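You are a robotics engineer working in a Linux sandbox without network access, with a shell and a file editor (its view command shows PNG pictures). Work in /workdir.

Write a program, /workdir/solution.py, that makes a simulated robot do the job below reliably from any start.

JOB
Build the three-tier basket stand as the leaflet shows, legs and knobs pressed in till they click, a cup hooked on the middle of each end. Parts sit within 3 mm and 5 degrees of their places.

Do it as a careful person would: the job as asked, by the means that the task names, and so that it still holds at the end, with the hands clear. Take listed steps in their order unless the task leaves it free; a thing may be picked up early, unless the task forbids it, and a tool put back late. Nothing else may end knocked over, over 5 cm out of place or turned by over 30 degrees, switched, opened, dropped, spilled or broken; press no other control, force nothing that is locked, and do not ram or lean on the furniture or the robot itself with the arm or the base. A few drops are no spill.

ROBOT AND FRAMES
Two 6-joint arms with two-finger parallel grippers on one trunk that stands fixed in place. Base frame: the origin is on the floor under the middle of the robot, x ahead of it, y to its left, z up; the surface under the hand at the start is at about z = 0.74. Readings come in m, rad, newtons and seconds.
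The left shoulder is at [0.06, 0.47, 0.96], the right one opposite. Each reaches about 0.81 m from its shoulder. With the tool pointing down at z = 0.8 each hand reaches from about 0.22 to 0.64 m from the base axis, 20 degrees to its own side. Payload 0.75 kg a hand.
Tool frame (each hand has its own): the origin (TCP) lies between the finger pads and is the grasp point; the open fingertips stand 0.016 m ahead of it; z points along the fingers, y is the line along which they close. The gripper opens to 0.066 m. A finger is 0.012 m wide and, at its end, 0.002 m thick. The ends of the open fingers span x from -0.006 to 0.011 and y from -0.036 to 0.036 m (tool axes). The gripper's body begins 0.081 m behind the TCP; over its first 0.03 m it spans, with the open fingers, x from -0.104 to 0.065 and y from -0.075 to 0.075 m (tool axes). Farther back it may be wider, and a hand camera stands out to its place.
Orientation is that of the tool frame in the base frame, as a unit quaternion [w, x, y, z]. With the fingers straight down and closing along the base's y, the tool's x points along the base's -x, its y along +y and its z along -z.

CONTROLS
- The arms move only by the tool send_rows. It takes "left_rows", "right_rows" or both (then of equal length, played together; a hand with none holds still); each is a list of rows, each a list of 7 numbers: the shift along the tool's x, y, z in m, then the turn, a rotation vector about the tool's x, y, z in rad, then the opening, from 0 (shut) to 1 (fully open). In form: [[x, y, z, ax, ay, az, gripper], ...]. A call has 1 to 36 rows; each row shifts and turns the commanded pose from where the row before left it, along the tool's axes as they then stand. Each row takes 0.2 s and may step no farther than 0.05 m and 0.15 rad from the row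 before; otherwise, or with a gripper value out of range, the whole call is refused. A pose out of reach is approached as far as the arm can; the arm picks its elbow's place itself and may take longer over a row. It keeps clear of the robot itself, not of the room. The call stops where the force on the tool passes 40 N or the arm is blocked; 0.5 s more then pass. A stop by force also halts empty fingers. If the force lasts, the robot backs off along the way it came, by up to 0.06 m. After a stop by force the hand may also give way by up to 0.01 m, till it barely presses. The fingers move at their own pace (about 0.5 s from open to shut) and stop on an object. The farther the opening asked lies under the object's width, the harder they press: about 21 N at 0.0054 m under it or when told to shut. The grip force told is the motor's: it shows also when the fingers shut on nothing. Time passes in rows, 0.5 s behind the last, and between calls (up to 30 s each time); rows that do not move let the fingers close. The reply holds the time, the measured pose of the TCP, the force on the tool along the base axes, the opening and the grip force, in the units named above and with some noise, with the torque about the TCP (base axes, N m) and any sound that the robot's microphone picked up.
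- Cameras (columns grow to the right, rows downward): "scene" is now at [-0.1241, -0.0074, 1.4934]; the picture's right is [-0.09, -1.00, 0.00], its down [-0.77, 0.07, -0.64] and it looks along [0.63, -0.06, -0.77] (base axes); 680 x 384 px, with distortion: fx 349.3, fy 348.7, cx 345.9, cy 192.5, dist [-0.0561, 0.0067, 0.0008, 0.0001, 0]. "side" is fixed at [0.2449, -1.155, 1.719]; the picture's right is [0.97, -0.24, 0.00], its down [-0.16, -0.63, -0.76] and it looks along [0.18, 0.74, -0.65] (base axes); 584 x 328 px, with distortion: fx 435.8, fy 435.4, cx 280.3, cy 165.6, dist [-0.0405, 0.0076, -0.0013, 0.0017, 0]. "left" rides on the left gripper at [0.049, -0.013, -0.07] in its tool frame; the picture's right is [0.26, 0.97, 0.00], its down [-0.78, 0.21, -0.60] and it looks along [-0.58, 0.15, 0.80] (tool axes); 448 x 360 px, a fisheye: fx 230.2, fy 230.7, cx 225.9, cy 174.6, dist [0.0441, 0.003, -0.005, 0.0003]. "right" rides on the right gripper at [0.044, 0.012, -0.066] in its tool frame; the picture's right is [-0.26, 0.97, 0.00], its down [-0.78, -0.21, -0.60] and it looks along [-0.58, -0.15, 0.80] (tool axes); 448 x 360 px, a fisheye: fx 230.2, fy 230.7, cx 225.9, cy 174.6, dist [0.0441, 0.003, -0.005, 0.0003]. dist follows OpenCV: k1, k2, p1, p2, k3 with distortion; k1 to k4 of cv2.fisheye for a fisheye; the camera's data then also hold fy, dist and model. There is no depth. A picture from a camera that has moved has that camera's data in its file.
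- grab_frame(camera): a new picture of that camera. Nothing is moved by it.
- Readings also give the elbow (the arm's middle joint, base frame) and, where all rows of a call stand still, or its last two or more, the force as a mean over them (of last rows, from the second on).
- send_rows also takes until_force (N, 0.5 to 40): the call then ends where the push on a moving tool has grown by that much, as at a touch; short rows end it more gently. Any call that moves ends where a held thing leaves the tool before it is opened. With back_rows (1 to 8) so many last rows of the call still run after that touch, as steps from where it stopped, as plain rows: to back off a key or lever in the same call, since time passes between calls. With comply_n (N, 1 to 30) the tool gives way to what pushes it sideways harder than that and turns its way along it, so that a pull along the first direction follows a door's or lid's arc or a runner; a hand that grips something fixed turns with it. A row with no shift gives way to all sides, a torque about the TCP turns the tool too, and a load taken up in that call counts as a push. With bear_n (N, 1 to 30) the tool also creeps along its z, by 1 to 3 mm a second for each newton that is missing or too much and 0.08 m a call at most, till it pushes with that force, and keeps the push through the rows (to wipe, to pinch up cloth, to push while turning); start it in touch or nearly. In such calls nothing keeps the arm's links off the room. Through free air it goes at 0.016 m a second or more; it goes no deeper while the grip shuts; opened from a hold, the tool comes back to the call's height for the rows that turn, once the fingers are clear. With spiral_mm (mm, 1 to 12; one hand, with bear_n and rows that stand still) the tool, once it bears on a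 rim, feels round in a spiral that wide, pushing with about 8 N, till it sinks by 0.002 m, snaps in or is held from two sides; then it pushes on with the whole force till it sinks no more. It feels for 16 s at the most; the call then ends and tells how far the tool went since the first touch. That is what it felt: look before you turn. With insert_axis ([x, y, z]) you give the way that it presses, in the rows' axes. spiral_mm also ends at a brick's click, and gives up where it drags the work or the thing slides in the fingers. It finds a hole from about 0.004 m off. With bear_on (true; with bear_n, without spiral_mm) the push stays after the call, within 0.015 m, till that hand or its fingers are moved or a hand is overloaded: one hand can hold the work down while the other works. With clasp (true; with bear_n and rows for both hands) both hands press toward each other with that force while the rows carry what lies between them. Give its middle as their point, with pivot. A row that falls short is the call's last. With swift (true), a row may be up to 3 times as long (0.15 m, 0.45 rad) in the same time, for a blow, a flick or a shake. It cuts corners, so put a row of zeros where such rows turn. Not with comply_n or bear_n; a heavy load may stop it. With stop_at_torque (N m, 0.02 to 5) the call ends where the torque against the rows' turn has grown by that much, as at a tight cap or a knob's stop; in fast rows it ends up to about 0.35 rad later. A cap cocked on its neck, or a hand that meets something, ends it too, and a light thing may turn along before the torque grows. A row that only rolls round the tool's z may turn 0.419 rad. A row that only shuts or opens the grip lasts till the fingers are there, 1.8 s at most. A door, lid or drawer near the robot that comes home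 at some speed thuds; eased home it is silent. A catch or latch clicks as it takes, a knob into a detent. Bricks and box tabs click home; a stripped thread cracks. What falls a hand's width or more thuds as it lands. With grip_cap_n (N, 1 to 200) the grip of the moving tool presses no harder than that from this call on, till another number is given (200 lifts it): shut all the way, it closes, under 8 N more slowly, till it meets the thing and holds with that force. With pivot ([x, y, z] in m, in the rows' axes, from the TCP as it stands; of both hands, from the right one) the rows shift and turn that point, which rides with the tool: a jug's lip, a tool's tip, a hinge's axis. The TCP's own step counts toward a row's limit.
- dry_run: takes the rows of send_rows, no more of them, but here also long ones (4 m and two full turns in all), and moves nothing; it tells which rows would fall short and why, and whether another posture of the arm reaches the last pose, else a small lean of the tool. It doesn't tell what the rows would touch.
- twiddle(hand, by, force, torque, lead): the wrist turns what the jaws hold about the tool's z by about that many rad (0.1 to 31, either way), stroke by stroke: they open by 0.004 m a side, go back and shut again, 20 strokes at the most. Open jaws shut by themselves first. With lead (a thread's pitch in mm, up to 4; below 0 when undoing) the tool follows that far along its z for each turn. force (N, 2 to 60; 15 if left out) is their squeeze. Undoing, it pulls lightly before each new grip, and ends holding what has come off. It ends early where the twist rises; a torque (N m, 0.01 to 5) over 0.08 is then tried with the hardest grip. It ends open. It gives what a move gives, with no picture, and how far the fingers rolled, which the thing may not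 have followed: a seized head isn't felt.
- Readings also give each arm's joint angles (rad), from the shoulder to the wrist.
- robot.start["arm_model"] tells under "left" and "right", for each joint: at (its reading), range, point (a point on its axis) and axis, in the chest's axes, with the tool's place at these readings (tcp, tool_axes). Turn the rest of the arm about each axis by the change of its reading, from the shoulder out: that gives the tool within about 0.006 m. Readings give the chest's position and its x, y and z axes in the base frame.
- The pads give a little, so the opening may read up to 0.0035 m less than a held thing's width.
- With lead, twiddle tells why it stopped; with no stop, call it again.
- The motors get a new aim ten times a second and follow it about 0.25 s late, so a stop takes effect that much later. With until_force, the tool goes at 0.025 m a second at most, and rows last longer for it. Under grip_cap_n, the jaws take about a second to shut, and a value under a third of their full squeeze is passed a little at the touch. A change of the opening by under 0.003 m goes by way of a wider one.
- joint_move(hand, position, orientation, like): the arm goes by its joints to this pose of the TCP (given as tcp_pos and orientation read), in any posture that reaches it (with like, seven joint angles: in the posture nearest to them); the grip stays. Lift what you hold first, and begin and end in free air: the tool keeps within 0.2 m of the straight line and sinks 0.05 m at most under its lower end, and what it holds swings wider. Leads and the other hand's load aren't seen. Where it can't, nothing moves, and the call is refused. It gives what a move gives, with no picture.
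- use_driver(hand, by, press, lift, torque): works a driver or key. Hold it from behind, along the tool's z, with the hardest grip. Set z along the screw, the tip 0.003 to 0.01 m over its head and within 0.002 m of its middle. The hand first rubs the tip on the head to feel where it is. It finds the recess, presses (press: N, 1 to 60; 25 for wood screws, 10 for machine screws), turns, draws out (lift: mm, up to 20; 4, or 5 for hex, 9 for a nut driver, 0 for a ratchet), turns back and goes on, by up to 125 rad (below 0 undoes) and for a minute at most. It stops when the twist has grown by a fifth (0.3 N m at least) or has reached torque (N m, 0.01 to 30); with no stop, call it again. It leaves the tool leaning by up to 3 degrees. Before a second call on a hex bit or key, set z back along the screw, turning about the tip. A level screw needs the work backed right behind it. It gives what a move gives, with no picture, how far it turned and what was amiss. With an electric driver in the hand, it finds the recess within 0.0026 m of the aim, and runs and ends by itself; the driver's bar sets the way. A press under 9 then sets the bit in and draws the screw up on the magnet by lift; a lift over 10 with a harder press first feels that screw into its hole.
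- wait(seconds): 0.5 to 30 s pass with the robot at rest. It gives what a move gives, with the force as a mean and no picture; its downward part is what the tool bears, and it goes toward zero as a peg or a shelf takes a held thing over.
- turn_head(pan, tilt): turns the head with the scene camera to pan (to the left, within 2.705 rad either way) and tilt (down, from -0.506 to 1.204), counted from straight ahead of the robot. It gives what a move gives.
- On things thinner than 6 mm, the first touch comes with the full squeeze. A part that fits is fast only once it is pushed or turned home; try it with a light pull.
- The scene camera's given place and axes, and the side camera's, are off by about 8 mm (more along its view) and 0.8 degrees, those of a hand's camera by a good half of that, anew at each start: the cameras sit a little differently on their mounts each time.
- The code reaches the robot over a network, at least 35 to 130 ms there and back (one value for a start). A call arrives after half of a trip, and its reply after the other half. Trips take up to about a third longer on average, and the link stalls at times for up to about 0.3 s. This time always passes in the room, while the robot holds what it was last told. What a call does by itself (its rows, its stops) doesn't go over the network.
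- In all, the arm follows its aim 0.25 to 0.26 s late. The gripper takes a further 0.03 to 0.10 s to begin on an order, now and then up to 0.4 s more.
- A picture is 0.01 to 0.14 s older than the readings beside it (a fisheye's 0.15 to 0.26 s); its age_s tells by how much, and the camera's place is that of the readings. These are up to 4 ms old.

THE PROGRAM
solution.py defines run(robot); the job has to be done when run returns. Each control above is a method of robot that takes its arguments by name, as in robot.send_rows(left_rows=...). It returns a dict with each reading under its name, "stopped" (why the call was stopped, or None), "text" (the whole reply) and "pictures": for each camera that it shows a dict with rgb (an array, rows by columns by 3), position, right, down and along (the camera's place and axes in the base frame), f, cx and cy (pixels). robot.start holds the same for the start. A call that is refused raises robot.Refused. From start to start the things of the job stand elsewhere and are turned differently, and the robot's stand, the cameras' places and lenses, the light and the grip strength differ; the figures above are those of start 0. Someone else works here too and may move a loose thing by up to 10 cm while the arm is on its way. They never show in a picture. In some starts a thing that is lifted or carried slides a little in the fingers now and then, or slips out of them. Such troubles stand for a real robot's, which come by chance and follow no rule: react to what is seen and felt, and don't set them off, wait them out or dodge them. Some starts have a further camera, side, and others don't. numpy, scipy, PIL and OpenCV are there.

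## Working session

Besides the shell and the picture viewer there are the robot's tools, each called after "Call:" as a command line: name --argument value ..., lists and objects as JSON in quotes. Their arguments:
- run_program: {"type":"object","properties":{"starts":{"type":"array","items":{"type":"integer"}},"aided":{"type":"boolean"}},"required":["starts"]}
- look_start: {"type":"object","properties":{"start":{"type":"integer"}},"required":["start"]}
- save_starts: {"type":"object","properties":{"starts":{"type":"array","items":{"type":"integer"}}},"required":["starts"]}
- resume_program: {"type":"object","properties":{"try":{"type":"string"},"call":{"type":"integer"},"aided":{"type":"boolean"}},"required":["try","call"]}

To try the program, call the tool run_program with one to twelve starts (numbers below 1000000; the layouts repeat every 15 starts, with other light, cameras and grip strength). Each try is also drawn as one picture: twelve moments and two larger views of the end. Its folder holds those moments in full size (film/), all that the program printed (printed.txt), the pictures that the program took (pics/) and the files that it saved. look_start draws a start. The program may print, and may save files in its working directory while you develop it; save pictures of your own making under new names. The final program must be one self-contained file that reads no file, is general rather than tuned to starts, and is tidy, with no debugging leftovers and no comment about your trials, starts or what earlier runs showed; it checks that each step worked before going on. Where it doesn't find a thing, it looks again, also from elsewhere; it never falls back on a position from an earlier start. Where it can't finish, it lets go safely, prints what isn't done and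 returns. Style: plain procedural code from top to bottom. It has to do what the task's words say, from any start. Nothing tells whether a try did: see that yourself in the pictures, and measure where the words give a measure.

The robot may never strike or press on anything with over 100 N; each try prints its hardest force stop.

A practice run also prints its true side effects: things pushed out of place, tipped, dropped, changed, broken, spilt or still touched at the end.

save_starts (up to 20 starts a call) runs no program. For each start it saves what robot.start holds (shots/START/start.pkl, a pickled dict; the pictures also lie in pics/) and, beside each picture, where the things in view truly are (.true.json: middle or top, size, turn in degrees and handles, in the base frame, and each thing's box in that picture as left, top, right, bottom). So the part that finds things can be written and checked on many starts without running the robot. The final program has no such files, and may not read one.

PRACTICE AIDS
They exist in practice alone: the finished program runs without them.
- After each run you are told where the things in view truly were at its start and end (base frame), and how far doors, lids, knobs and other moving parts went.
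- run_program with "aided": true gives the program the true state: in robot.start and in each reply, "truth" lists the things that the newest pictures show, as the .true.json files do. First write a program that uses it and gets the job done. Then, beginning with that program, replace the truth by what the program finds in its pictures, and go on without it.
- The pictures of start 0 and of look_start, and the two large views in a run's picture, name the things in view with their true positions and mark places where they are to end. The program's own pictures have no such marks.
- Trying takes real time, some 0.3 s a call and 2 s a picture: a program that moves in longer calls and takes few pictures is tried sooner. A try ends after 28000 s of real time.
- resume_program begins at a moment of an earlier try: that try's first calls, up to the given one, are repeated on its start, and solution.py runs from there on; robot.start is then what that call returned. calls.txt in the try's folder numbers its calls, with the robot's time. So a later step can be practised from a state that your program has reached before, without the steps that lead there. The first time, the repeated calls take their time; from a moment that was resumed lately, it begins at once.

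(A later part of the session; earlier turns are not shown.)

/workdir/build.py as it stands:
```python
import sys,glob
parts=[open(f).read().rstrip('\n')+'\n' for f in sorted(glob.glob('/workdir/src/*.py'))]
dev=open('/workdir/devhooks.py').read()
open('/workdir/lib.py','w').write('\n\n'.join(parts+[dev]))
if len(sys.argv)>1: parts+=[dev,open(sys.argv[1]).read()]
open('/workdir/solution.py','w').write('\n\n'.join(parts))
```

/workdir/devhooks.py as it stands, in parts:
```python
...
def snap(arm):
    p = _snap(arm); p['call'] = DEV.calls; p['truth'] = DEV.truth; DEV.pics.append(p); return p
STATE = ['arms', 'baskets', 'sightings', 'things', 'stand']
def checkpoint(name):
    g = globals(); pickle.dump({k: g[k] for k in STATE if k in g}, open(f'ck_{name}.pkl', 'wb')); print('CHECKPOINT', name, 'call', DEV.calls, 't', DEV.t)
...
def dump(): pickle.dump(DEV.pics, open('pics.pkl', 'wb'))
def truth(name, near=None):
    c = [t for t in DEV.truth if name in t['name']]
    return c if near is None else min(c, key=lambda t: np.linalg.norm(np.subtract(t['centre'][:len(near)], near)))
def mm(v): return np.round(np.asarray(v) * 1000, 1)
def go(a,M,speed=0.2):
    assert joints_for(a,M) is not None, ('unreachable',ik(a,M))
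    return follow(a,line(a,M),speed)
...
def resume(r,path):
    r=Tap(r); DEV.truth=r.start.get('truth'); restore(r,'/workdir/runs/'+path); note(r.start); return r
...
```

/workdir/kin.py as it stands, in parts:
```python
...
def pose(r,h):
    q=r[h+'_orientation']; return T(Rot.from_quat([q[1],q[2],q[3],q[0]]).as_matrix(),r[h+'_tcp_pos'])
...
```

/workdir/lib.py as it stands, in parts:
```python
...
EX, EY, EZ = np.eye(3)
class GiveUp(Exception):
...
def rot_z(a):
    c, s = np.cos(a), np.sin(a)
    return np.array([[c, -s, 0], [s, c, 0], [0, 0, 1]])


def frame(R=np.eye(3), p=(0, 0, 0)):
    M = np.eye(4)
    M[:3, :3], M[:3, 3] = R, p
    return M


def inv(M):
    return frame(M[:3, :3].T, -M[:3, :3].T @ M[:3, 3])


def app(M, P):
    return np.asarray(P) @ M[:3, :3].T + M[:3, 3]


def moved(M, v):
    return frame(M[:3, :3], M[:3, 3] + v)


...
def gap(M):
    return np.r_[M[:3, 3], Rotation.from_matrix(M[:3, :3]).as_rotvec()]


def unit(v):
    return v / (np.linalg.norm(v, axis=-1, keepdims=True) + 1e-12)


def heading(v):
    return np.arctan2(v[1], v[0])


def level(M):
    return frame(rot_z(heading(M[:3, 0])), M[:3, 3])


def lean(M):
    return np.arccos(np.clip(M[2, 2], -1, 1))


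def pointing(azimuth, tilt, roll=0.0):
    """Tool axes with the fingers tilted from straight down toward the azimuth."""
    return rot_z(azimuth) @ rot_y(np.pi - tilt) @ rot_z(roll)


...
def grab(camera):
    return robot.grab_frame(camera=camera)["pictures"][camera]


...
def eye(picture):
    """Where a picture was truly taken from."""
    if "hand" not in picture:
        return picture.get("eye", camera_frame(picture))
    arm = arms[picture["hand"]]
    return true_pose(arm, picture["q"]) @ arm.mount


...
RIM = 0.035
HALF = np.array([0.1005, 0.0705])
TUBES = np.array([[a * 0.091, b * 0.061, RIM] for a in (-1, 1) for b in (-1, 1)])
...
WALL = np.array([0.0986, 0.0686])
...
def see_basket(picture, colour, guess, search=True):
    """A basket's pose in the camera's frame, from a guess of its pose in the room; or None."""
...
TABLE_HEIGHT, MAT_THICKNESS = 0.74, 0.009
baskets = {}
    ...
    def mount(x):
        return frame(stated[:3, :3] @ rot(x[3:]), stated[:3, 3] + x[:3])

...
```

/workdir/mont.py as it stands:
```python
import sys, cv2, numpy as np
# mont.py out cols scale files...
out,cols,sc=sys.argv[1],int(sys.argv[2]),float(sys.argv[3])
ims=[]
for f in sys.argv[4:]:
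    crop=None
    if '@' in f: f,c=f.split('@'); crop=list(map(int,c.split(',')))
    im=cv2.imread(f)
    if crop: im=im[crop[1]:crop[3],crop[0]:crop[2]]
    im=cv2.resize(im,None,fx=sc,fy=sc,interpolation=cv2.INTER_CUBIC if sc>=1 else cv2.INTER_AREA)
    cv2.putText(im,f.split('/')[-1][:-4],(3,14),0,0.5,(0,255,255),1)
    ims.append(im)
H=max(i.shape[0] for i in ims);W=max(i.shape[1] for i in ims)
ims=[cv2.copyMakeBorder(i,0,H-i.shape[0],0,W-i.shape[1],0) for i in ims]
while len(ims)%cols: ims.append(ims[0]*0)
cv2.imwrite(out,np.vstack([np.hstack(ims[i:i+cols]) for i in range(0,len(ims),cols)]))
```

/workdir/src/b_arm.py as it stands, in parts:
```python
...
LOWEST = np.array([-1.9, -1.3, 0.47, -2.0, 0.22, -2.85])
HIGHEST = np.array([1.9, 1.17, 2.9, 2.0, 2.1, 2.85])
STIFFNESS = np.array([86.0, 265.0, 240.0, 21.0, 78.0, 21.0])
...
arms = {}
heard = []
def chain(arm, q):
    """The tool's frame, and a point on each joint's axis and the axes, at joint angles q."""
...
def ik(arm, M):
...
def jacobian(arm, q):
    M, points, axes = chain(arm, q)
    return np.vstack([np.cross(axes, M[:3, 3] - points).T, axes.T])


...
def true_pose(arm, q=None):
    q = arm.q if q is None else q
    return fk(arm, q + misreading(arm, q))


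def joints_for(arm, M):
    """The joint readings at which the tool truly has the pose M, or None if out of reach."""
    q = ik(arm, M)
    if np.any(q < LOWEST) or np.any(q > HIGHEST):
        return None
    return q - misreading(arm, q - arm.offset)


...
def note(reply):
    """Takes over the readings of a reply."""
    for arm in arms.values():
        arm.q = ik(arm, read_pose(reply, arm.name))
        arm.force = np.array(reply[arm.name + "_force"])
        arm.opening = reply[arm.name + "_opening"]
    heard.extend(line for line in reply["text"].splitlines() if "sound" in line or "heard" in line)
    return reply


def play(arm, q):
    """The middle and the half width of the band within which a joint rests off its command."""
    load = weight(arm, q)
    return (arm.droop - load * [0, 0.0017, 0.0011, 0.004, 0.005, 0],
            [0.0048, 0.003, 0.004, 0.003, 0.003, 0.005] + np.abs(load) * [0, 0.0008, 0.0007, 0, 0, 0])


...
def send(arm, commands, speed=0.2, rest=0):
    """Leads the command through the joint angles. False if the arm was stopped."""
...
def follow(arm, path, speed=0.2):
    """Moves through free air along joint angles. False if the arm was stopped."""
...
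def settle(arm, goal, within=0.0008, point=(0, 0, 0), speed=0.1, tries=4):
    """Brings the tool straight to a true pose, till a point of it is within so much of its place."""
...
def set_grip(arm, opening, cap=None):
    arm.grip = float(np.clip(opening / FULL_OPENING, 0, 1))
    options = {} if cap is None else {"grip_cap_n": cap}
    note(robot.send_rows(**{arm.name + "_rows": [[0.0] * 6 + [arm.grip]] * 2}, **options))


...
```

```bash
cd /workdir
python3 - <<'EOF'
import re
s=open('/workdir/src/b_arm.py').read()
s=s.replace('''    heard.extend(line for line in reply["text"].splitlines() if "sound" in line or "heard" in line)
''','''    if reply.get("heard"):
        heard.append(str(reply["heard"]))
''')
open('/workdir/src/b_arm.py','w').write(s)
EOF
cat > src/e_plan.py <<'EOF'
# ---------------------------------------------------------------- the parts and the room

LEG_LENGTH, PEG_LENGTH, TIER = 0.086, 0.012, 0.095
CUP_HALF, CUP_HEIGHT, HOOK_REACH = np.array([0.017, 0.025]), 0.045, 0.026
BOUNDS = {"leg": ([-0.01, -0.01, 0], [0.01, 0.01, LEG_LENGTH]), "knob": ([-0.01, -0.01, 0], [0.01, 0.01, 0.03]),
          "cup": ([-CUP_HALF[0], -CUP_HALF[1], 0], [HOOK_REACH, CUP_HALF[1], CUP_HEIGHT]),
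          "basket": ([*-HALF, 0], [*HALF, RIM])}

parts = []
scenery = []


def lattice(low, high, step):
    axes = [np.linspace(a, b, 1 + int(np.ceil((b - a) / step))) for a, b in zip(low, high)]
    return np.stack(np.meshgrid(*axes), -1).reshape(-1, 3)


def balls(centres, radius):
    return np.c_[centres, np.full(len(centres), radius)]


def open_box(half, height, step):
    P = lattice([*-half, 0.002], [*half, height - 0.002], step)
    return balls(P[(P[:, 2] < 0.003) | np.any(np.abs(P[:, :2]) > half - 1e-4, axis=1)], 0.002)


BALLS = {"leg": balls(lattice([0, 0, 0.008], [0, 0, 0.078], 0.008), 0.009),
         "knob": balls(lattice([0, 0, 0.008], [0, 0, 0.021], 0.008), 0.01),
         "cup": np.vstack([open_box(CUP_HALF - 0.002, CUP_HEIGHT, 0.01),
                           balls(lattice([0.023, -0.01, 0.03], [0.023, 0.01, 0.042], 0.007), 0.003)]),
         "basket": np.vstack([open_box(WALL, RIM, 0.011), balls(TUBES - 0.007 * EZ, 0.008)])}


def new_part(kind, pose, colour=None):
    part = SimpleNamespace(kind=kind, pose=pose, colour=colour, name=(colour + " " if colour else "") + kind, fitted=False)
    parts.append(part)
    return part


def placed(shape, pose):
    return np.c_[app(pose, shape[:, :3]), shape[:, 3]]


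def obstacles(*without):
    """Balls that cover what stands in the room."""
    left_out = list(without) + [arm.held for arm in arms.values()]
    return np.vstack(scenery + [placed(BALLS[p.kind], p.pose) for p in parts
                                if p.pose is not None and not any(p is x for x in left_out)])


def box(low, high):
    """The six planes of a box; a point's height over the highest is its distance."""
    return np.c_[np.vstack([np.eye(3), -np.eye(3)]), np.r_[np.negative(high), low]]


def box_corners(low, high):
    return np.array(list(itertools.product(*zip(low, high))), float)


def finger(opening, s):
    planes = np.array([[1, 0, 0.2, -0.0122], [-1, 0, 0.35, -0.0067], [0, s, 0.42, -0.0082 - opening / 2],
                       [0, -s, 0, opening / 2], [0, 0, 1, -0.015], [0, 0, -1, -0.081]])
    return planes / np.linalg.norm(planes[:, :3], axis=1, keepdims=True)


HAND_BOXES = [([-0.104, -0.075, -0.125], [0.065, 0.075, -0.081]), ([0.03, -0.025, -0.081], [0.06, 0.025, -0.06]),
              ([-0.045, -0.045, -0.24], [0.045, 0.045, -0.125])]
HAND_PLANES = [box(*b) for b in HAND_BOXES]
HAND_CORNERS = np.vstack([box_corners(*b) for b in HAND_BOXES])
BODY_MARGIN = 0.004


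def clearance(M, opening, room, load=None):
    """How far the hand at a true pose stays from the room; load is a held part and its pose in the tool."""
    P = app(inv(M), room[:, :3])
    near = (np.abs(P + [0, 0, 0.06]) < (0.21 if load is None or load[0].kind != "basket" else 0.33)).all(1)
    P, radius = np.c_[P[near], np.ones(near.sum())], room[near, 3]
    shapes = [finger(opening, 1), finger(opening, -1)] + [p + [0, 0, 0, -BODY_MARGIN] for p in HAND_PLANES]
    corners = [HAND_CORNERS, box_corners([-0.002, -opening / 2, 0.015], [0.01, opening / 2, 0.015])]
    if load is not None:
        shapes.append(box(*BOUNDS[load[0].kind]) @ inv(load[1]))
        corners.append(app(load[1], box_corners(*BOUNDS[load[0].kind])))
    over_table = app(M, np.vstack(corners))[:, 2].min() - TABLE_HEIGHT - MAT_THICKNESS
    return ((np.array(shapes) @ P.T).max(1) - radius).min(initial=over_table)


def arm_balls(arm):
    """Balls that cover an arm's forearm and hand."""
    M, points, _ = chain(arm, arm.q)
    return np.vstack([balls(np.linspace(points[2], points[3], 7), 0.05), balls(np.linspace(points[3], M[:3, 3], 6), 0.05),
                      balls(app(M, HAND_CORNERS[:8] * [0.7, 0.7, 1]), 0.04)])


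# ---------------------------------------------------------------- planning

PAD = np.array([0.003, 0, 0])


def hold(point, azimuth, tilt, opening, cost=0.0):
    """A grasp: the tool's pose in the part's frame, and the opening with which to come and go."""
    R = pointing(azimuth, tilt)
    return SimpleNamespace(pose=frame(R, point - R @ PAD), opening=opening, cost=cost)


GRASPS = {
    "leg": [hold(0.054 * EZ, 0, t, 0.034, 0.5 * abs(t - 0.6)) for t in np.arange(0.2, 1.11, 0.1)],
    "knob": [hold(0.025 * EZ, 0, t, 0.038, 0.5 * abs(t - 0.5)) for t in np.arange(0, 0.81, 0.1)],
    "basket": [hold([x, s * WALL[1], 0.027], a, t, 0.026, 6 * abs(x) + 0.3 * t)
               for x in (-0.05, -0.025, 0, 0.025, 0.05) for s in (-1, 1) for a in (0, np.pi) for t in (0, 0.25, 0.5, 0.75)]
    + [hold([s * WALL[0], y, 0.027], a, t, 0.026, 0.3 + 6 * abs(y) + 0.3 * t)
       for y in (-0.025, 0, 0.025) for s in (-1, 1) for a in (-np.pi / 2, np.pi / 2) for t in (0, 0.25, 0.5, 0.75)],
    "cup": [hold([-0.002, 0, 0.032], a, t, 0.066, 0.3 * t) for a in (0, np.pi) for t in (0, 0.2, 0.4, 0.6, 0.8)],
}
SPINS = {"leg": 36, "knob": 36, "basket": 2, "cup": 1}


def strain(arm, M):
    """How awkward a true pose is for an arm; infinite if it is out of reach."""
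    q = ik(arm, M)
    room = np.minimum(q - LOWEST, HIGHEST - q)
    if room.min() < 0:
        return np.inf
    return 0.25 * q[3] ** 2 + 0.03 * q[5] ** 2 + np.exp(-room / 0.12).sum()


def backed(M, distance):
    return moved(M, -distance * M[:3, 2])


def best_stance(arm, part, grasp, pose, room):
    """The cost and the part's pose, of all that look alike, at which a grasp is easiest."""
    count = SPINS[part.kind]
    alike = [pose @ frame(rot_z(2 * np.pi * k / count)) for k in range(count)]
    best = (np.inf, None)
    for cost, k in sorted((strain(arm, P @ grasp.pose), k) for k, P in enumerate(alike)):
        if cost >= best[0]:
            break
        M = alike[k] @ grasp.pose
        ways = [M, backed(M, 0.025), backed(M, 0.05), moved(M, 0.025 * EZ)]
        free = min(clearance(W, grasp.opening, room) for W in ways)
        if free > 0.001:
            cost = max(strain(arm, W) for W in ways) + 3 * np.exp(-free / 0.003)
            best = min(best, (cost, alike[k]), key=lambda b: b[0])
    return best


def plan_carry(part, goal, start=None):
    """The best way for one hand to take a part and set it at a goal, or None."""
    room, plans = obstacles(part), []
    for arm, grasp in itertools.product(arms.values(), GRASPS[part.kind]):
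        taking, source = best_stance(arm, part, grasp, part.pose if start is None else start, room)
        if source is not None:
            setting, target = best_stance(arm, part, grasp, goal, room)
            if target is not None:
                plans.append(SimpleNamespace(cost=grasp.cost + taking + setting, arm=arm, grasp=grasp,
                                             source=source, target=target))
    return min(plans, key=lambda p: p.cost, default=None)


def free_way(arm, path, room, margins):
    load = None if arm.held is None else (arm.held, arm.in_hand)
    for a, b in zip(path, path[1:]):
        for q in np.linspace(a, b, 2 + int(np.abs(b - a).max() / 0.035))[1:]:
            M = true_pose(arm, q)
            wanted = min(least + 0.25 * np.linalg.norm(M[:3, 3] - place) for place, least in margins)
            if clearance(M, arm.opening, room, load) < min(wanted, 0.022):
                return False
    return True


def plan_way(arm, goal):
    """Joint angles that lead through free air to the goal's, or None."""
    room = np.vstack([obstacles()] + [arm_balls(a) for a in arms.values() if a is not arm])
    load = None if arm.held is None else (arm.held, arm.in_hand)
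    margins, detours = [], []
    for q in (arm.q, goal):
        M = true_pose(arm, q)
        margins.append((M[:3, 3], clearance(M, arm.opening, room, load) - 0.004))
        inward = unit((arm.shoulder - M[:3, 3]) * [1, 1, 0])
        steps = [up * EZ + back * inward for up in (0, 0.04, 0.09, 0.15, 0.23, 0.3) for back in (0, 0.05, 0.12, 0.2)]
        stops = [joints_for(arm, moved(M, step)) for step in steps[1:]]
        detours.append([q] + [s for s in stops if s is not None])
    outs = [q for q in detours[0] if free_way(arm, [arm.q, q], room, margins)]
    ins = [q for q in detours[1] if free_way(arm, [q, goal], room, margins)]
    paths = [[arm.q, a, b, goal] for a in outs for b in ins]
    for path in sorted(paths, key=lambda p: np.linalg.norm(np.diff(p, axis=0) * [1, 1, 1, 0.3, 0.5, 0.2], axis=1).sum()):
        if free_way(arm, path[1:3], room, margins):
            return [b for a, b in zip(path, path[1:]) if np.any(a != b)]
    return None


def travel(arm, M, speed=0.2):
    """Moves the tool round whatever is in the way to a true pose. False if that failed."""
    goal = joints_for(arm, M)
    path = None if goal is None else plan_way(arm, goal)
    return path is not None and follow(arm, path or [goal], speed)


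def rest_pose(arm):
    return frame(pointing(arm.side * 0.3, 0), [0.33, -arm.side * 0.45, 1.05])


def seat(basket, corner):
    """The pose of a leg or knob in a basket's tube."""
    return basket.pose @ frame(p=TUBES[corner] - PEG_LENGTH * EZ)
EOF
cat >> devhooks.py <<'EOF'
def tpose(t,off=(0,0.002,0)):
    return frame(rot_z(np.radians(t['yaw'])),np.array([*t['centre'][:2],t['foot_top_z'][0]])+off)
def hear():
    h=list(heard); heard.clear(); return h
def push(a,F,q0=None):
    q0=a.q if q0 is None else q0
    return q0+play(a,q0)[0]+jacobian(a,q0)[:3].T@F/STIFFNESS
def tell(t): return '%s %s yaw %.0f tilt %d z %s'%(t['name'][:6],t['centre'],t['yaw'],t['tilt'],t['foot_top_z'])
EOF
sed -i "s/STATE = \['arms', 'baskets', 'sightings', 'things', 'stand'\]/STATE = ['arms', 'baskets', 'sightings', 'parts', 'scenery', 'stand']/" devhooks.py
cat > exp5.py <<'EOF'
def carry(part,goal):
    t0=time.process_time(); p=plan_carry(part,goal); a=p.arm; G=p.source@p.grasp.pose
    print('plan',a.name,'cost %.2f'%p.cost,'tilt %.2f'%(np.pi-lean(G)),ik(a,G),ik(a,p.target@p.grasp.pose),'%.1fs'%(time.process_time()-t0))
    for o in arms.values():
        if o is not a and np.linalg.norm(true_pose(o)[:3,3]-rest_pose(o)[:3,3])>0.03: assert travel(o,rest_pose(o))
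    set_grip(a,p.grasp.opening)
    assert travel(a,backed(G,0.05)); snap(a); settle(a,G); set_grip(a,0); print('opening',a.opening)
    a.held=part; a.in_hand=inv(true_pose(a))@p.source
    go(a,moved(G,0.025*EZ),0.06); snap(a)
    return p
def run(r):
    r=resume(r,'008_start0/ck_cal.pkl')
    import json
    T=json.load(open('/workdir/shots/0/pics/000_scene.true.json'))['things']
    for n in('pink','yellow','green'): new_part('basket',baskets[n],n)
    for t in T:
        for k in('leg','knob','cup'):
            if k in t['name']: new_part(k,tpose(t))
    scenery.append(balls(np.array([[0.63+0.4*(z-.75),y,z] for y in np.arange(-.33,.1,.02) for z in np.arange(.75,1.0,.02)]),0.005))
    pink=parts[0]; legs=[p for p in parts if p.kind=='leg']
    for c,leg in zip((1,3,0,2),(legs[4],legs[5],legs[0],legs[6])):
        p=carry(leg,seat(pink,c)); a=p.arm; H=p.target@inv(a.in_hand); tip=a.in_hand[:3,3]
        assert travel(a,moved(H,0.025*EZ)); settle(a,moved(H,0.015*EZ),point=tip); snap(a)
        go(a,H,0.03); print(mm(app(true_pose(a),tip)-p.target[:3,3]),a.force,hear())
        send(a,[push(a,-8*EZ)],0.03,rest=2); print(mm(app(true_pose(a),tip)-p.target[:3,3]),a.force,hear())
        if c==2:
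            for F in(8*EZ,-8*EY):
                send(a,[push(a,F)],0.03,rest=2); print('pull',mm(app(true_pose(a),tip)-p.target[:3,3]),a.force,hear())
        send(a,[push(a,0*EZ)],0.03,rest=1)
        set_grip(a,p.grasp.opening); a.held=None; leg.pose=p.target; go(a,backed(true_pose(a),0.05),0.1); snap(a); print(tell(truth('leg',leg.pose[:2,3])))
    checkpoint('legs'); dump()
EOF
python3 build.py exp5.py
```

```text
(no output)
```

Call:
resume_program --try "008_start0" --call 53 --aided true

```text
start 0: the program ran to its end; ended at 225 s after 87 calls; force stops 0; side effects: none; picture: runs/012_start0/film.png
truly, at the start (base frame, m): yellow tier basket middle [0.403, 0.241, 0.766], turned -47.0 degrees; green tier basket middle [0.41, -0.365, 0.766], turned -90.0 degrees; hook-on cup middle [0.508, -0.568, 0.762], turned -168.0 degrees; hook-on cup middle [0.662, 0.276, 0.762], turned -15.0 degrees; push-in leg middle [0.565, 0.035, 0.793], turned -90.0 degrees; push-in leg middle [0.565, 0.082, 0.793], turned -90.0 degrees; push-in leg middle [0.565, 0.129, 0.793], turned -90.0 degrees; push-in leg middle [0.565, 0.176, 0.793], turned -90.0 degrees; push-in leg middle [0.565, -0.255, 0.793], turned -90.0 degrees; push-in leg middle [0.565, -0.302, 0.793], turned -90.0 degrees; push-in leg middle [0.565, -0.349, 0.793], turned -90.0 degrees; push-in leg middle [0.565, -0.396, 0.793], turned -90.0 degrees; corner knob middle [0.597, -0.101, 0.764], turned -159.0 degrees; corner knob middle [0.311, -0.243, 0.764], turned -24.0 degrees; corner knob middle [0.448, 0.022, 0.764], turned -152.0 degrees; corner knob middle [0.401, -0.062, 0.764], turned 9.0 degrees
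truly, at the end (base frame, m): yellow tier basket middle [0.403, 0.241, 0.766], turned -47.0 degrees; green tier basket middle [0.41, -0.365, 0.766], turned -90.0 degrees; hook-on cup middle [0.508, -0.568, 0.762], turned -168.0 degrees; hook-on cup middle [0.662, 0.276, 0.762], turned -15.0 degrees; push-in leg middle [0.439, -0.036, 0.815], turned -88.0 degrees; push-in leg middle [0.565, 0.082, 0.793], turned -90.0 degrees; push-in leg middle [0.565, 0.129, 0.793], turned -90.0 degrees; push-in leg middle [0.565, 0.176, 0.793], turned -90.0 degrees; push-in leg middle [0.56, -0.032, 0.815], turned 4.0 degrees; push-in leg middle [0.566, -0.213, 0.815], turned 16.0 degrees; push-in leg middle [0.445, -0.217, 0.815], turned -7.0 degrees; push-in leg middle [0.565, -0.396, 0.793], turned -90.0 degrees; corner knob middle [0.597, -0.101, 0.764], turned -158.0 degrees; corner knob middle [0.311, -0.243, 0.764], turned -24.0 degrees; corner knob middle [0.448, 0.022, 0.764], turned -152.0 degrees; corner knob middle [0.401, -0.062, 0.764], turned 9.0 degrees
plan right cost 0.54 tilt 0.60 [ 0.6  0.8  1.2 -0.7  1.1  1.8] [ 0.7  0.9  1.  -0.   0.6  0.1] 0.2s
opening 0.0145
[-1.  -0.6 -0.2] [-4.4 -3.7  4.2] ['snap']
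[-1.  -1.2 -0.3] [-1.  -1.   5.1] []
push-i [0.56, -0.02, 0.815] yaw 2 tilt 0 z [0.772, 0.858]
plan right cost 0.37 tilt 0.40 [ 0.5  0.8  1.2 -0.4  1.2  1.9] [ 0.5  0.7  1.4  0.   0.7 -0.1] 0.2s
opening 0.0145
[-0.4  0.1  0.8] [0.2 0.3 2.3] []
[-0.5 -0.   0.4] [0.5 0.9 4.5] []
push-i [0.56, -0.202, 0.815] yaw 14 tilt 0 z [0.772, 0.858]
plan left cost 2.29 tilt 1.00 [ 0.9  1.   1.1 -1.3  0.8  1.8] [ 1.2  0.9  1.2 -1.2  1.   1.9] 0.1s
opening 0.0122
[ 1.7 -2.2  8.7] [-0.2  4.1  3.7] ['snap']
[-2.9  0.3 -1.3] [ 1.4 -1.4  4.7] ['snap']
push-i [0.432, -0.019, 0.815] yaw -88 tilt 0 z [0.772, 0.858]
plan right cost 0.33 tilt 0.30 [ 0.3  0.7  1.4 -0.3  1.   1.4] [ 0.6  0.4  1.8 -0.1  0.6  0.1] 0.2s
opening 0.0149
[0.6 1.8 0.5] [-0.5  0.   3.2] []
[-0.2  1.3 -0.5] [0.  0.9 9.6] ['snap']
pull [2.  2.1 1.5] [ 0.1  0.3 -2. ] []
pull [  8.7 -15.4   0.6] [-0.4  0.4  0.3] []
push-i [0.445, -0.217, 0.815] yaw -7 tilt 0 z [0.772, 0.858]
CHECKPOINT legs call 87 t 224.5
```

```bash
cd /workdir && tail -50 runs/012_start0/calls.txt | cut -c1-170; python3 mont.py tmp/m.png 4 0.9 $(ls runs/012_start0/pics/*_right.png runs/012_start0/pics/*_left.png | sort | tail -16)
```

```text
91 149.5 s send_rows
92 150.7 s send_rows
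93 152.7 s send_rows
94 152.7 s grab_frame
95 156.3 s send_rows
96 157.4 s send_rows
97 162.2 s send_rows
98 162.2 s grab_frame
99 164.2 s send_rows
100 165.1 s send_rows
101 166.2 s send_rows
102 167.2 s send_rows
103 168.4 s send_rows
104 170.5 s send_rows
105 170.6 s grab_frame
106 174.1 s send_rows
107 175.0 s send_rows
108 176.0 s send_rows
109 176.9 s send_rows
110 177.9 s send_rows
111 177.9 s grab_frame
112 180.5 s send_rows
113 182.9 s send_rows
114 184.8 s send_rows
115 185.9 s send_rows
116 187.9 s send_rows
117 188.0 s grab_frame
118 192.8 s send_rows
119 193.8 s send_rows
120 197.5 s send_rows
121 197.5 s grab_frame
122 199.5 s send_rows
123 200.4 s send_rows
124 201.4 s send_rows
125 202.3 s send_rows
126 203.5 s send_rows
127 205.6 s send_rows
128 205.7 s grab_frame
129 210.2 s send_rows
130 211.4 s send_rows
131 212.3 s send_rows
132 212.4 s grab_frame
133 214.3 s send_rows
134 215.5 s send_rows
135 217.8 s send_rows
136 220.4 s send_rows
137 221.4 s send_rows
138 222.5 s send_rows
139 224.5 s send_rows
140 224.5 s grab_frame
```

View /workdir/tmp/m.png

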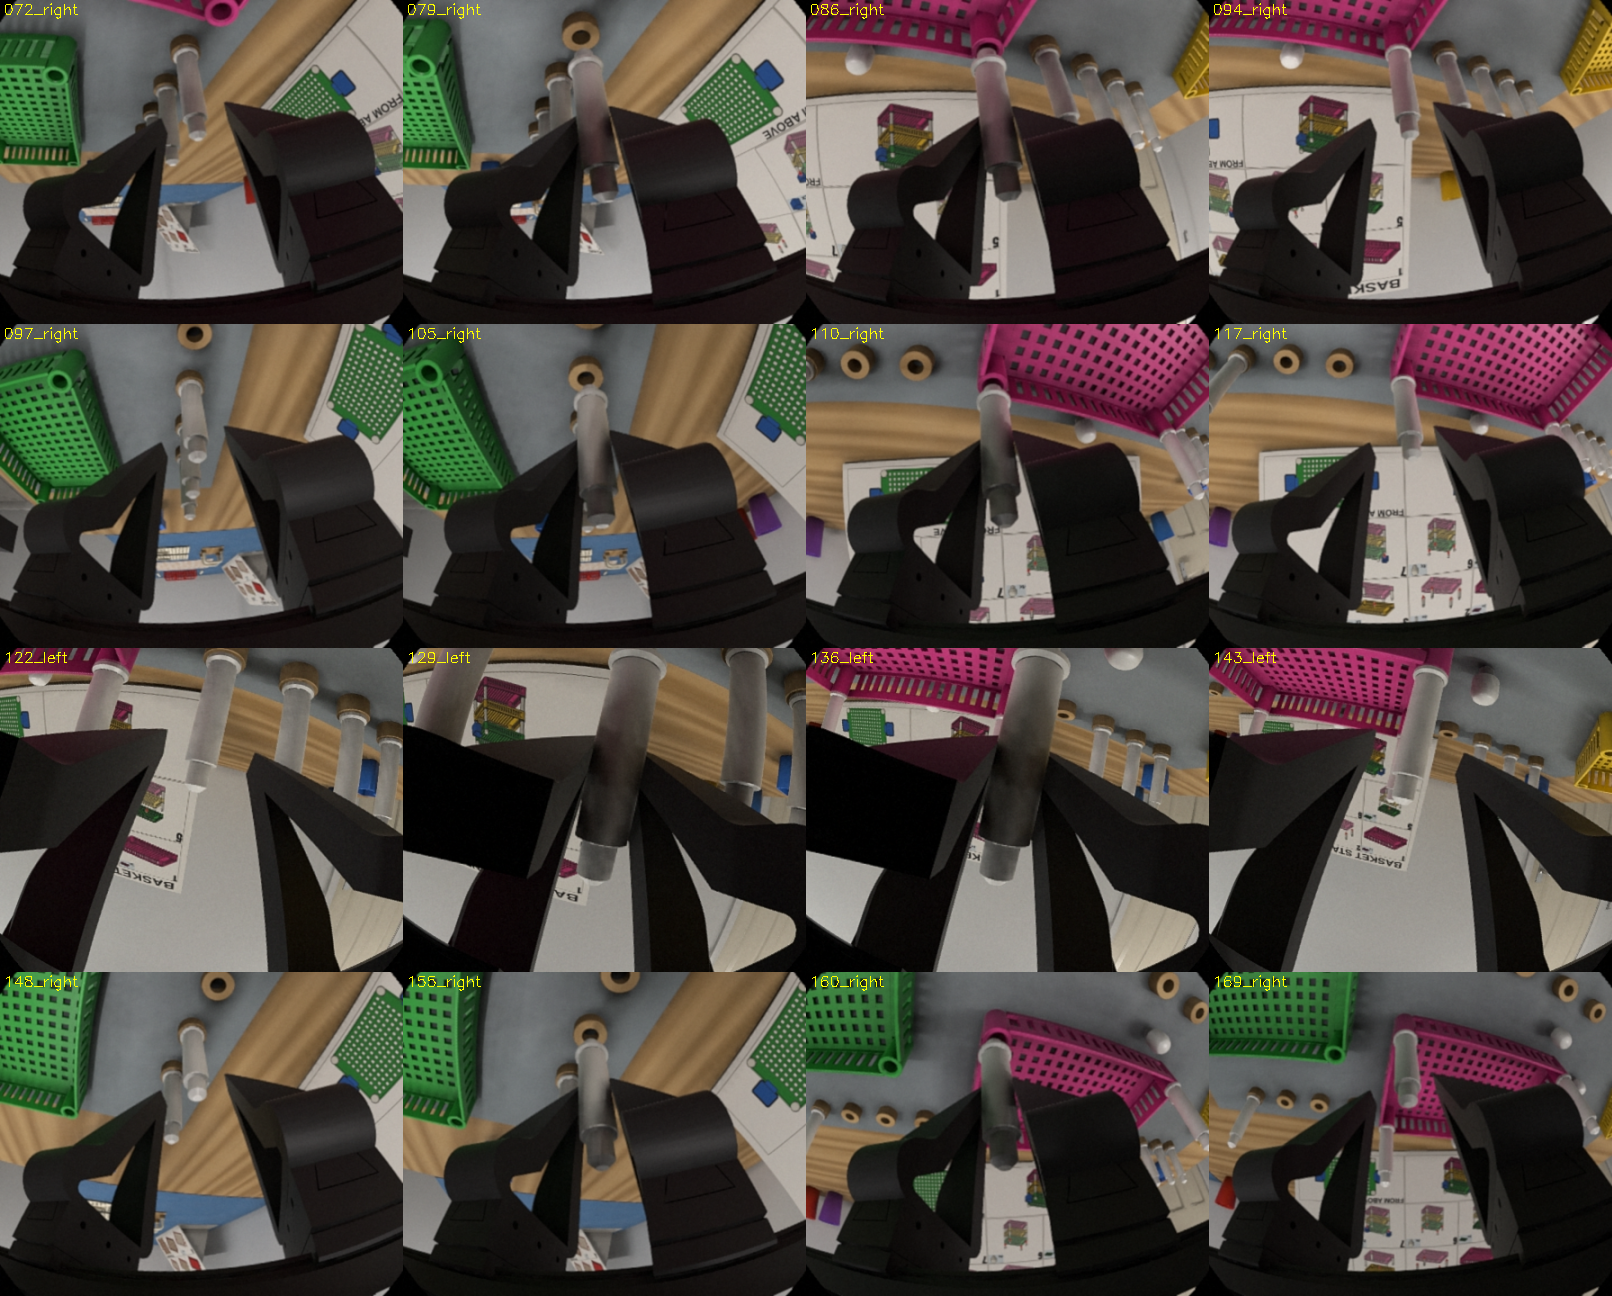

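```bash
cd /workdir
python3 - <<'EOF'
s=open('/workdir/exp5.py').read()
open('/workdir/devhooks.py','a').write(s[:s.index('def run')].replace('def carry','def dcarry'))
EOF
cat > exp6.py <<'EOF'
def run(r):
    r=resume(r,'012_start0/ck_legs.pkl')
    pink,yellow,green=parts[:3]; a=arms['right']
    pic=snap(a); s=see_basket(pic,'pink',moved(pink.pose,[0.003,-0.015,0])); M=eye(pic)@s.pose; print(s.count,mm(M[:3,3]),np.degrees(heading(M[:3,0])),np.degrees(lean(M)))
    M=level(M); M[2,3]=pink.pose[2,3]; D=M@inv(pink.pose)
    for p in parts:
        if p.kind=='leg' and p.pose[2,3]>0.76: p.pose=D@p.pose
    pink.pose=M
    goal=moved(pink.pose,TIER*EZ)
    p=dcarry(yellow,goal); a=p.arm; print('grasp',mm(p.grasp.pose[:3,3]),p.grasp.pose[:3,2]); print(tell(truth('yellow')[0]))
    def inhand():
        pic=snap(a); s=see_basket(pic,'yellow',true_pose(a)@a.in_hand)
        if s is None: print('not seen'); return pic
        N=a.mount@s.pose; print('in hand',s.count,mm(gap(inv(a.in_hand)@N))); a.in_hand=N; return pic
    inhand()
    H=p.target@inv(a.in_hand); assert travel(a,moved(H,0.035*EZ)); inhand(); H=p.target@inv(a.in_hand)
    settle(a,moved(H,0.02*EZ),point=a.in_hand[:3,3]); pic=inhand(); print(tell(truth('yellow')[0]),mm(gap(inv(p.target)@true_pose(a)@a.in_hand)))
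    s=see_basket(pic,'pink',pink.pose)
    if s: print('pink',s.count,mm(gap(inv(pink.pose)@eye(pic)@s.pose)))
    grab('scene'); grab('side'); checkpoint('hover')
    H=p.target@inv(a.in_hand)
    for z in(0.012,0.006,0):
        go(a,moved(H,z*EZ),0.03); print(z,mm(gap(inv(p.target)@true_pose(a)@a.in_hand)),a.force,hear(),tell(truth('yellow')[0]))
    for F in(5,10,15):
        send(a,[push(a,-F*EZ)],0.03,rest=2); inhand(); print(F,mm(gap(inv(p.target)@true_pose(a)@a.in_hand)),a.force,hear(),tell(truth('yellow')[0]))
    grab('side'); checkpoint('pressed'); dump()
EOF
python3 build.py exp6.py
```

```text
(no output)
```

Call:
resume_program --try "012_start0" --call 140 --aided true

```text
start 0: the program ran to its end; ended at 262 s after 32 calls; force stops 0; side effects: tr yellow is still touched; picture: runs/013_start0/film.png
truly, at the start (base frame, m): yellow tier basket middle [0.403, 0.241, 0.766], turned -47.0 degrees; green tier basket middle [0.41, -0.365, 0.766], turned -90.0 degrees; hook-on cup middle [0.508, -0.568, 0.762], turned -168.0 degrees; hook-on cup middle [0.662, 0.276, 0.762], turned -15.0 degrees; push-in leg middle [0.565, 0.035, 0.793], turned -90.0 degrees; push-in leg middle [0.565, 0.082, 0.793], turned -90.0 degrees; push-in leg middle [0.565, 0.129, 0.793], turned -90.0 degrees; push-in leg middle [0.565, 0.176, 0.793], turned -90.0 degrees; push-in leg middle [0.565, -0.255, 0.793], turned -90.0 degrees; push-in leg middle [0.565, -0.302, 0.793], turned -90.0 degrees; push-in leg middle [0.565, -0.349, 0.793], turned -90.0 degrees; push-in leg middle [0.565, -0.396, 0.793], turned -90.0 degrees; corner knob middle [0.597, -0.101, 0.764], turned -159.0 degrees; corner knob middle [0.311, -0.243, 0.764], turned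 -24.0 degrees; corner knob middle [0.448, 0.022, 0.764], turned -152.0 degrees; corner knob middle [0.401, -0.062, 0.764], turned 9.0 degrees
truly, at the end (base frame, m): yellow tier basket middle [0.503, -0.123, 0.866], turned -88.0 degrees; green tier basket middle [0.41, -0.365, 0.766], turned -90.0 degrees; hook-on cup middle [0.508, -0.568, 0.762], turned -168.0 degrees; hook-on cup middle [0.662, 0.276, 0.762], turned -15.0 degrees; push-in leg middle [0.44, -0.035, 0.815], turned -88.0 degrees; push-in leg middle [0.565, 0.082, 0.793], turned -90.0 degrees; push-in leg middle [0.565, 0.129, 0.793], turned -90.0 degrees; push-in leg middle [0.565, 0.176, 0.793], turned -90.0 degrees; push-in leg middle [0.566, -0.213, 0.816], turned 16.0 degrees; push-in leg middle [0.445, -0.216, 0.816], turned -7.0 degrees; push-in leg middle [0.565, -0.396, 0.793], turned -90.0 degrees; corner knob middle [0.311, -0.243, 0.764], turned -24.0 degrees; corner knob middle [0.448, 0.022, 0.764], turned -152.0 degrees; corner knob middle [0.401, -0.062, 0.764], turned 9.0 degrees; pink tier basket middle [0.503, -0.124, 0.767], turned -88.0 degrees; basket stand work board middle [0.46, -0.11, 0.751], turned -90.0 degrees
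[46, 0, 6] [ 498.8 -122.4  749.9] -87.60516743526075 0.2628362644223801
plan left cost 1.79 tilt 0.75 [ 1.   0.5  2.3 -1.   0.9  2.6] [ 1.1  0.9  0.8 -0.8  1.1  1.4] 0.1s
opening 0.0022
grasp [-98.6 -22.8  29. ] [ 0.   0.7 -0.7]
yellow [0.404, 0.24, 0.788] yaw -47 tilt 1 z [0.769, 0.807]
in hand [27, 0, 0] [ 2.6  1.   1.2 12.7  6.1 -0.5]
in hand [27, 0, 0] [-0.3  0.1 -0.4  4.5  3.4  9.3]
in hand [27, 0, 0] [-0.1 -0.2  0.   0.7  3.1  2.1]
yellow [0.503, -0.122, 0.879] yaw -88 tilt 1 z [0.859, 0.898] [-1.8 -0.8 18.2 -0.2  9.4  2.3]
CHECKPOINT hover call 22 t 250.5
0.012 [ 0.3  1.4 14.4  2.  -4.3 -1.4] [-0.6 -1.7  0.9] [] yellow [0.505, -0.123, 0.875] yaw -89 tilt 0 z [0.857, 0.893]
0.006 [ 0.5 -1.9  5.2  0.1  2.  -1.5] [-1.4  3.   1.3] [] yellow [0.502, -0.124, 0.869] yaw -88 tilt 1 z [0.848, 0.889]
0 [ 0.8 -0.7  1.5  1.8 -3.5 -4.1] [ 0.1 -1.8  1.1] [] yellow [0.503, -0.124, 0.862] yaw -89 tilt 0 z [0.844, 0.881]
in hand [26, 0, 0] [-0.   0.2  0.2 10.  -0.5 -3. ]
5 [  0.8  -0.8   1.6   5.2 -10.7  -5.7] [ 1.6 -3.1  4.6] [] yellow [0.503, -0.124, 0.862] yaw -89 tilt 0 z [0.844, 0.88]
in hand [25, 0, 0] [  0.3   0.2  -0.    6.4  -2.3 -12.5]
10 [  1.   -0.7   2.4  -3.5 -27.2 -13.3] [ 3.8 -4.6  9.6] [] yellow [0.503, -0.123, 0.863] yaw -89 tilt 1 z [0.844, 0.883]
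in hand [27, 0, 0] [ 0.2 -0.7  1.1 31.8 -3.2 -8.1]
15 [  0.3  -0.6   5.    0.4 -52.1  -5.9] [ 3.7 -3.2 13.7] [] yellow [0.503, -0.123, 0.866] yaw -88 tilt 3 z [0.844, 0.888]
CHECKPOINT pressed call 32 t 261.6
```

```bash
cd /workdir && ls runs/013_start0/pics/*.png | tail -14; python3 mont.py tmp/m.png 3 1.1 $(ls runs/013_start0/pics/*.png | tail -13 | sed -n '2p;3p;6p;7p;8p;9p')
```

```text
runs/013_start0/pics/170_right.png
runs/013_start0/pics/171_right.png
runs/013_start0/pics/176_left.png
runs/013_start0/pics/183_left.png
runs/013_start0/pics/184_left.png
runs/013_start0/pics/186_left.png
runs/013_start0/pics/192_left.png
runs/013_start0/pics/193_scene.png
runs/013_start0/pics/194_side.png
runs/013_start0/pics/199_left.png
runs/013_start0/pics/201_left.png
runs/013_start0/pics/203_left.png
runs/013_start0/pics/204_side.png
```

View /workdir/tmp/m.png

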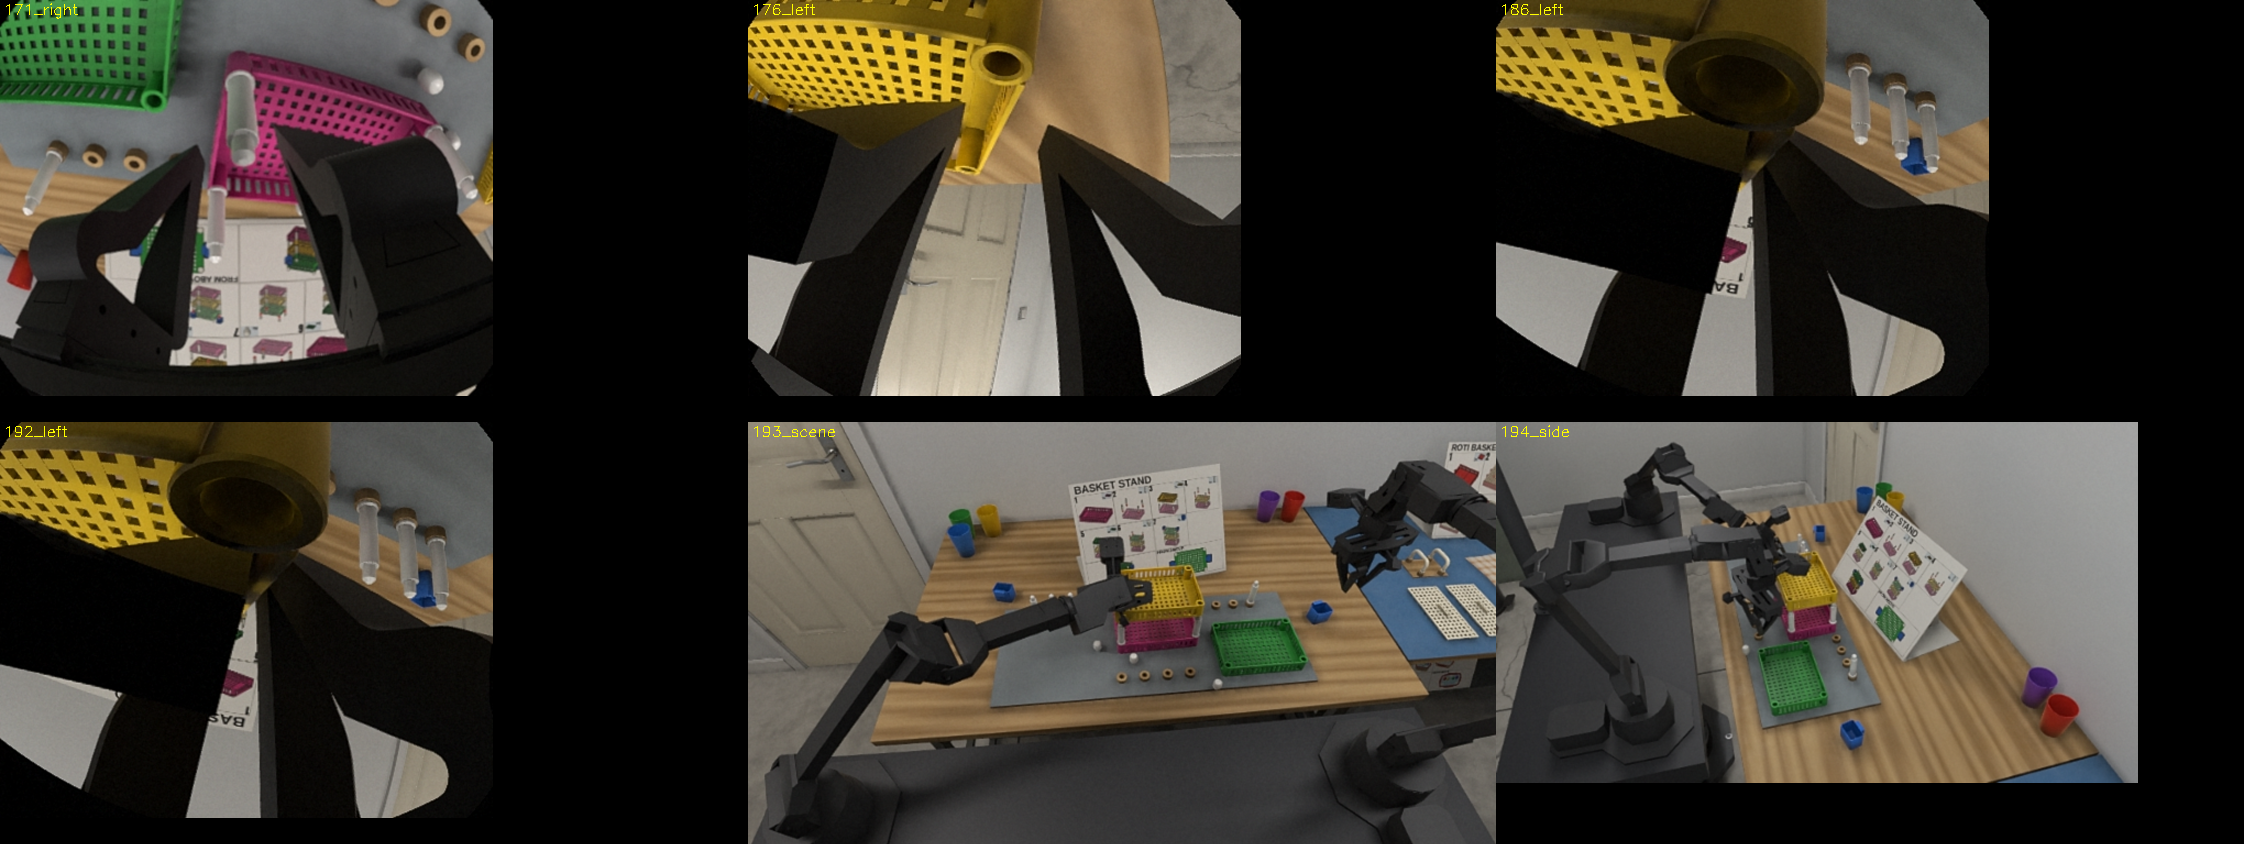

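```bash
cd /workdir
cat > src/f_look.py <<'EOF'
# ---------------------------------------------------------------- looking

def view_pose(arm, point, azimuth, tilt, distance, roll=0.0):
    """The tool's pose at which its camera sees a point just clear of the fingers."""
    R = pointing(azimuth, tilt, roll)
    return frame(R, point - R @ (arm.mount[:3, 3] + distance * np.array([-0.24, 0, 0.97])))


def views(arm, point, distances=(0.19, 0.24, 0.3), tilts=(0.15, 0.35, 0.55, 0.75)):
    """Free poses from which to look at a point, the easiest first."""
    room = np.vstack([obstacles()] + [arm_balls(a) for a in arms.values() if a is not arm])
    load = None if arm.held is None else (arm.held, arm.in_hand)
    found = []
    for turn, tilt, distance in itertools.product((0, -0.5, 0.5, -1, 1), tilts, distances):
        M = view_pose(arm, point, heading(point - arm.shoulder) + turn, tilt, distance)
        cost = strain(arm, M) + 6 * distance + 0.5 * tilt + 0.2 * abs(turn)
        if cost < np.inf and clearance(M, arm.opening, room, load) > 0.025:
            found.append((cost, M))
    return [M for _, M in sorted(found, key=lambda f: f[0])]
EOF
cat >> devhooks.py <<'EOF'
def dsight(a,b,guess=None,**k):
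    guess=b.pose if guess is None else guess
    assert travel(a,views(a,guess[:3,3]+0.02*EZ,**k)[0]); pic=snap(a); s=see_basket(pic,b.colour,guess); M=eye(pic)@s.pose
    print('sight',b.colour,s.count,mm(gap(inv(guess)@M))); return M,pic
def dstand(a,b):
    M=level(dsight(a,b)[0]); D=M@inv(b.pose)
    for p in parts:
        if p.fitted: p.pose=D@p.pose
def park(a):
    if np.linalg.norm(true_pose(a)[:3,3]-rest_pose(a)[:3,3])>0.03: assert travel(a,rest_pose(a))
def dinsert(part,b,c):
    p=dcarry(part,seat(b,c)); a=p.arm; old=seat(b,c); dstand(a,b); T=seat(b,c)@inv(old)@p.target; H=T@inv(a.in_hand); tip=a.in_hand[:3,3]
    assert travel(a,moved(H,0.025*EZ)); settle(a,moved(H,0.015*EZ),point=tip); snap(a)
    go(a,moved(H,0.001*EZ),0.03); print(mm(app(true_pose(a),tip)-T[:3,3]),a.force,hear(),end=' | ')
    for F in(4,7,10,13):
        send(a,[push(a,-F*EZ)],0.03,rest=1); print(F,mm(app(true_pose(a),tip)-T[:3,3]),a.force[2],hear(),end=' | ')
    send(a,[push(a,0*EZ)],0.03,rest=1)
    set_grip(a,p.grasp.opening); a.held=None; part.pose=T; part.fitted=True; go(a,backed(true_pose(a),0.05),0.1); snap(a); print(tell(truth(part.kind,T[:3,3])))
EOF
cat > exp7.py <<'EOF'
def run(r):
    r=resume(r,'013_start0/ck_pressed.pkl')
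    pink,yellow,green=parts[:3]; a=arms['left']; b=arms['right']
    send(a,[push(a,0*EZ)],0.03,rest=1); set_grip(a,0.026); yellow.pose=moved(pink.pose,TIER*EZ); a.held=None
    go(a,backed(true_pose(a),0.05),0.1); park(a); print(hear())
    for p in parts: p.fitted=p is pink or p.pose[2,3]>0.76
    dstand(b,yellow); set_grip(b,0)
    c=yellow.pose[:3,3]; M=frame(pointing(heading(c-b.shoulder),0.2),c+0.018*EZ); assert travel(b,moved(M,0.04*EZ)); go(b,M,0.03)
    for F in(5,10,15,20,25):
        send(b,[push(b,-F*EZ)],0.03,rest=1); print(F,mm(true_pose(b)[:3,3]-c),b.force,hear(),end=' | ')
    go(b,moved(M,0.04*EZ),0.05); print(tell(truth('yellow')[0]))
    legs=[p for p in parts if p.kind=='leg' and not p.fitted]
    for c,leg in zip((1,3,0,2),(legs[0],legs[3],legs[1],legs[2])): dinsert(leg,yellow,c)
    checkpoint('legs2'); dump()
EOF
python3 build.py exp7.py
```

```text
(no output)
```

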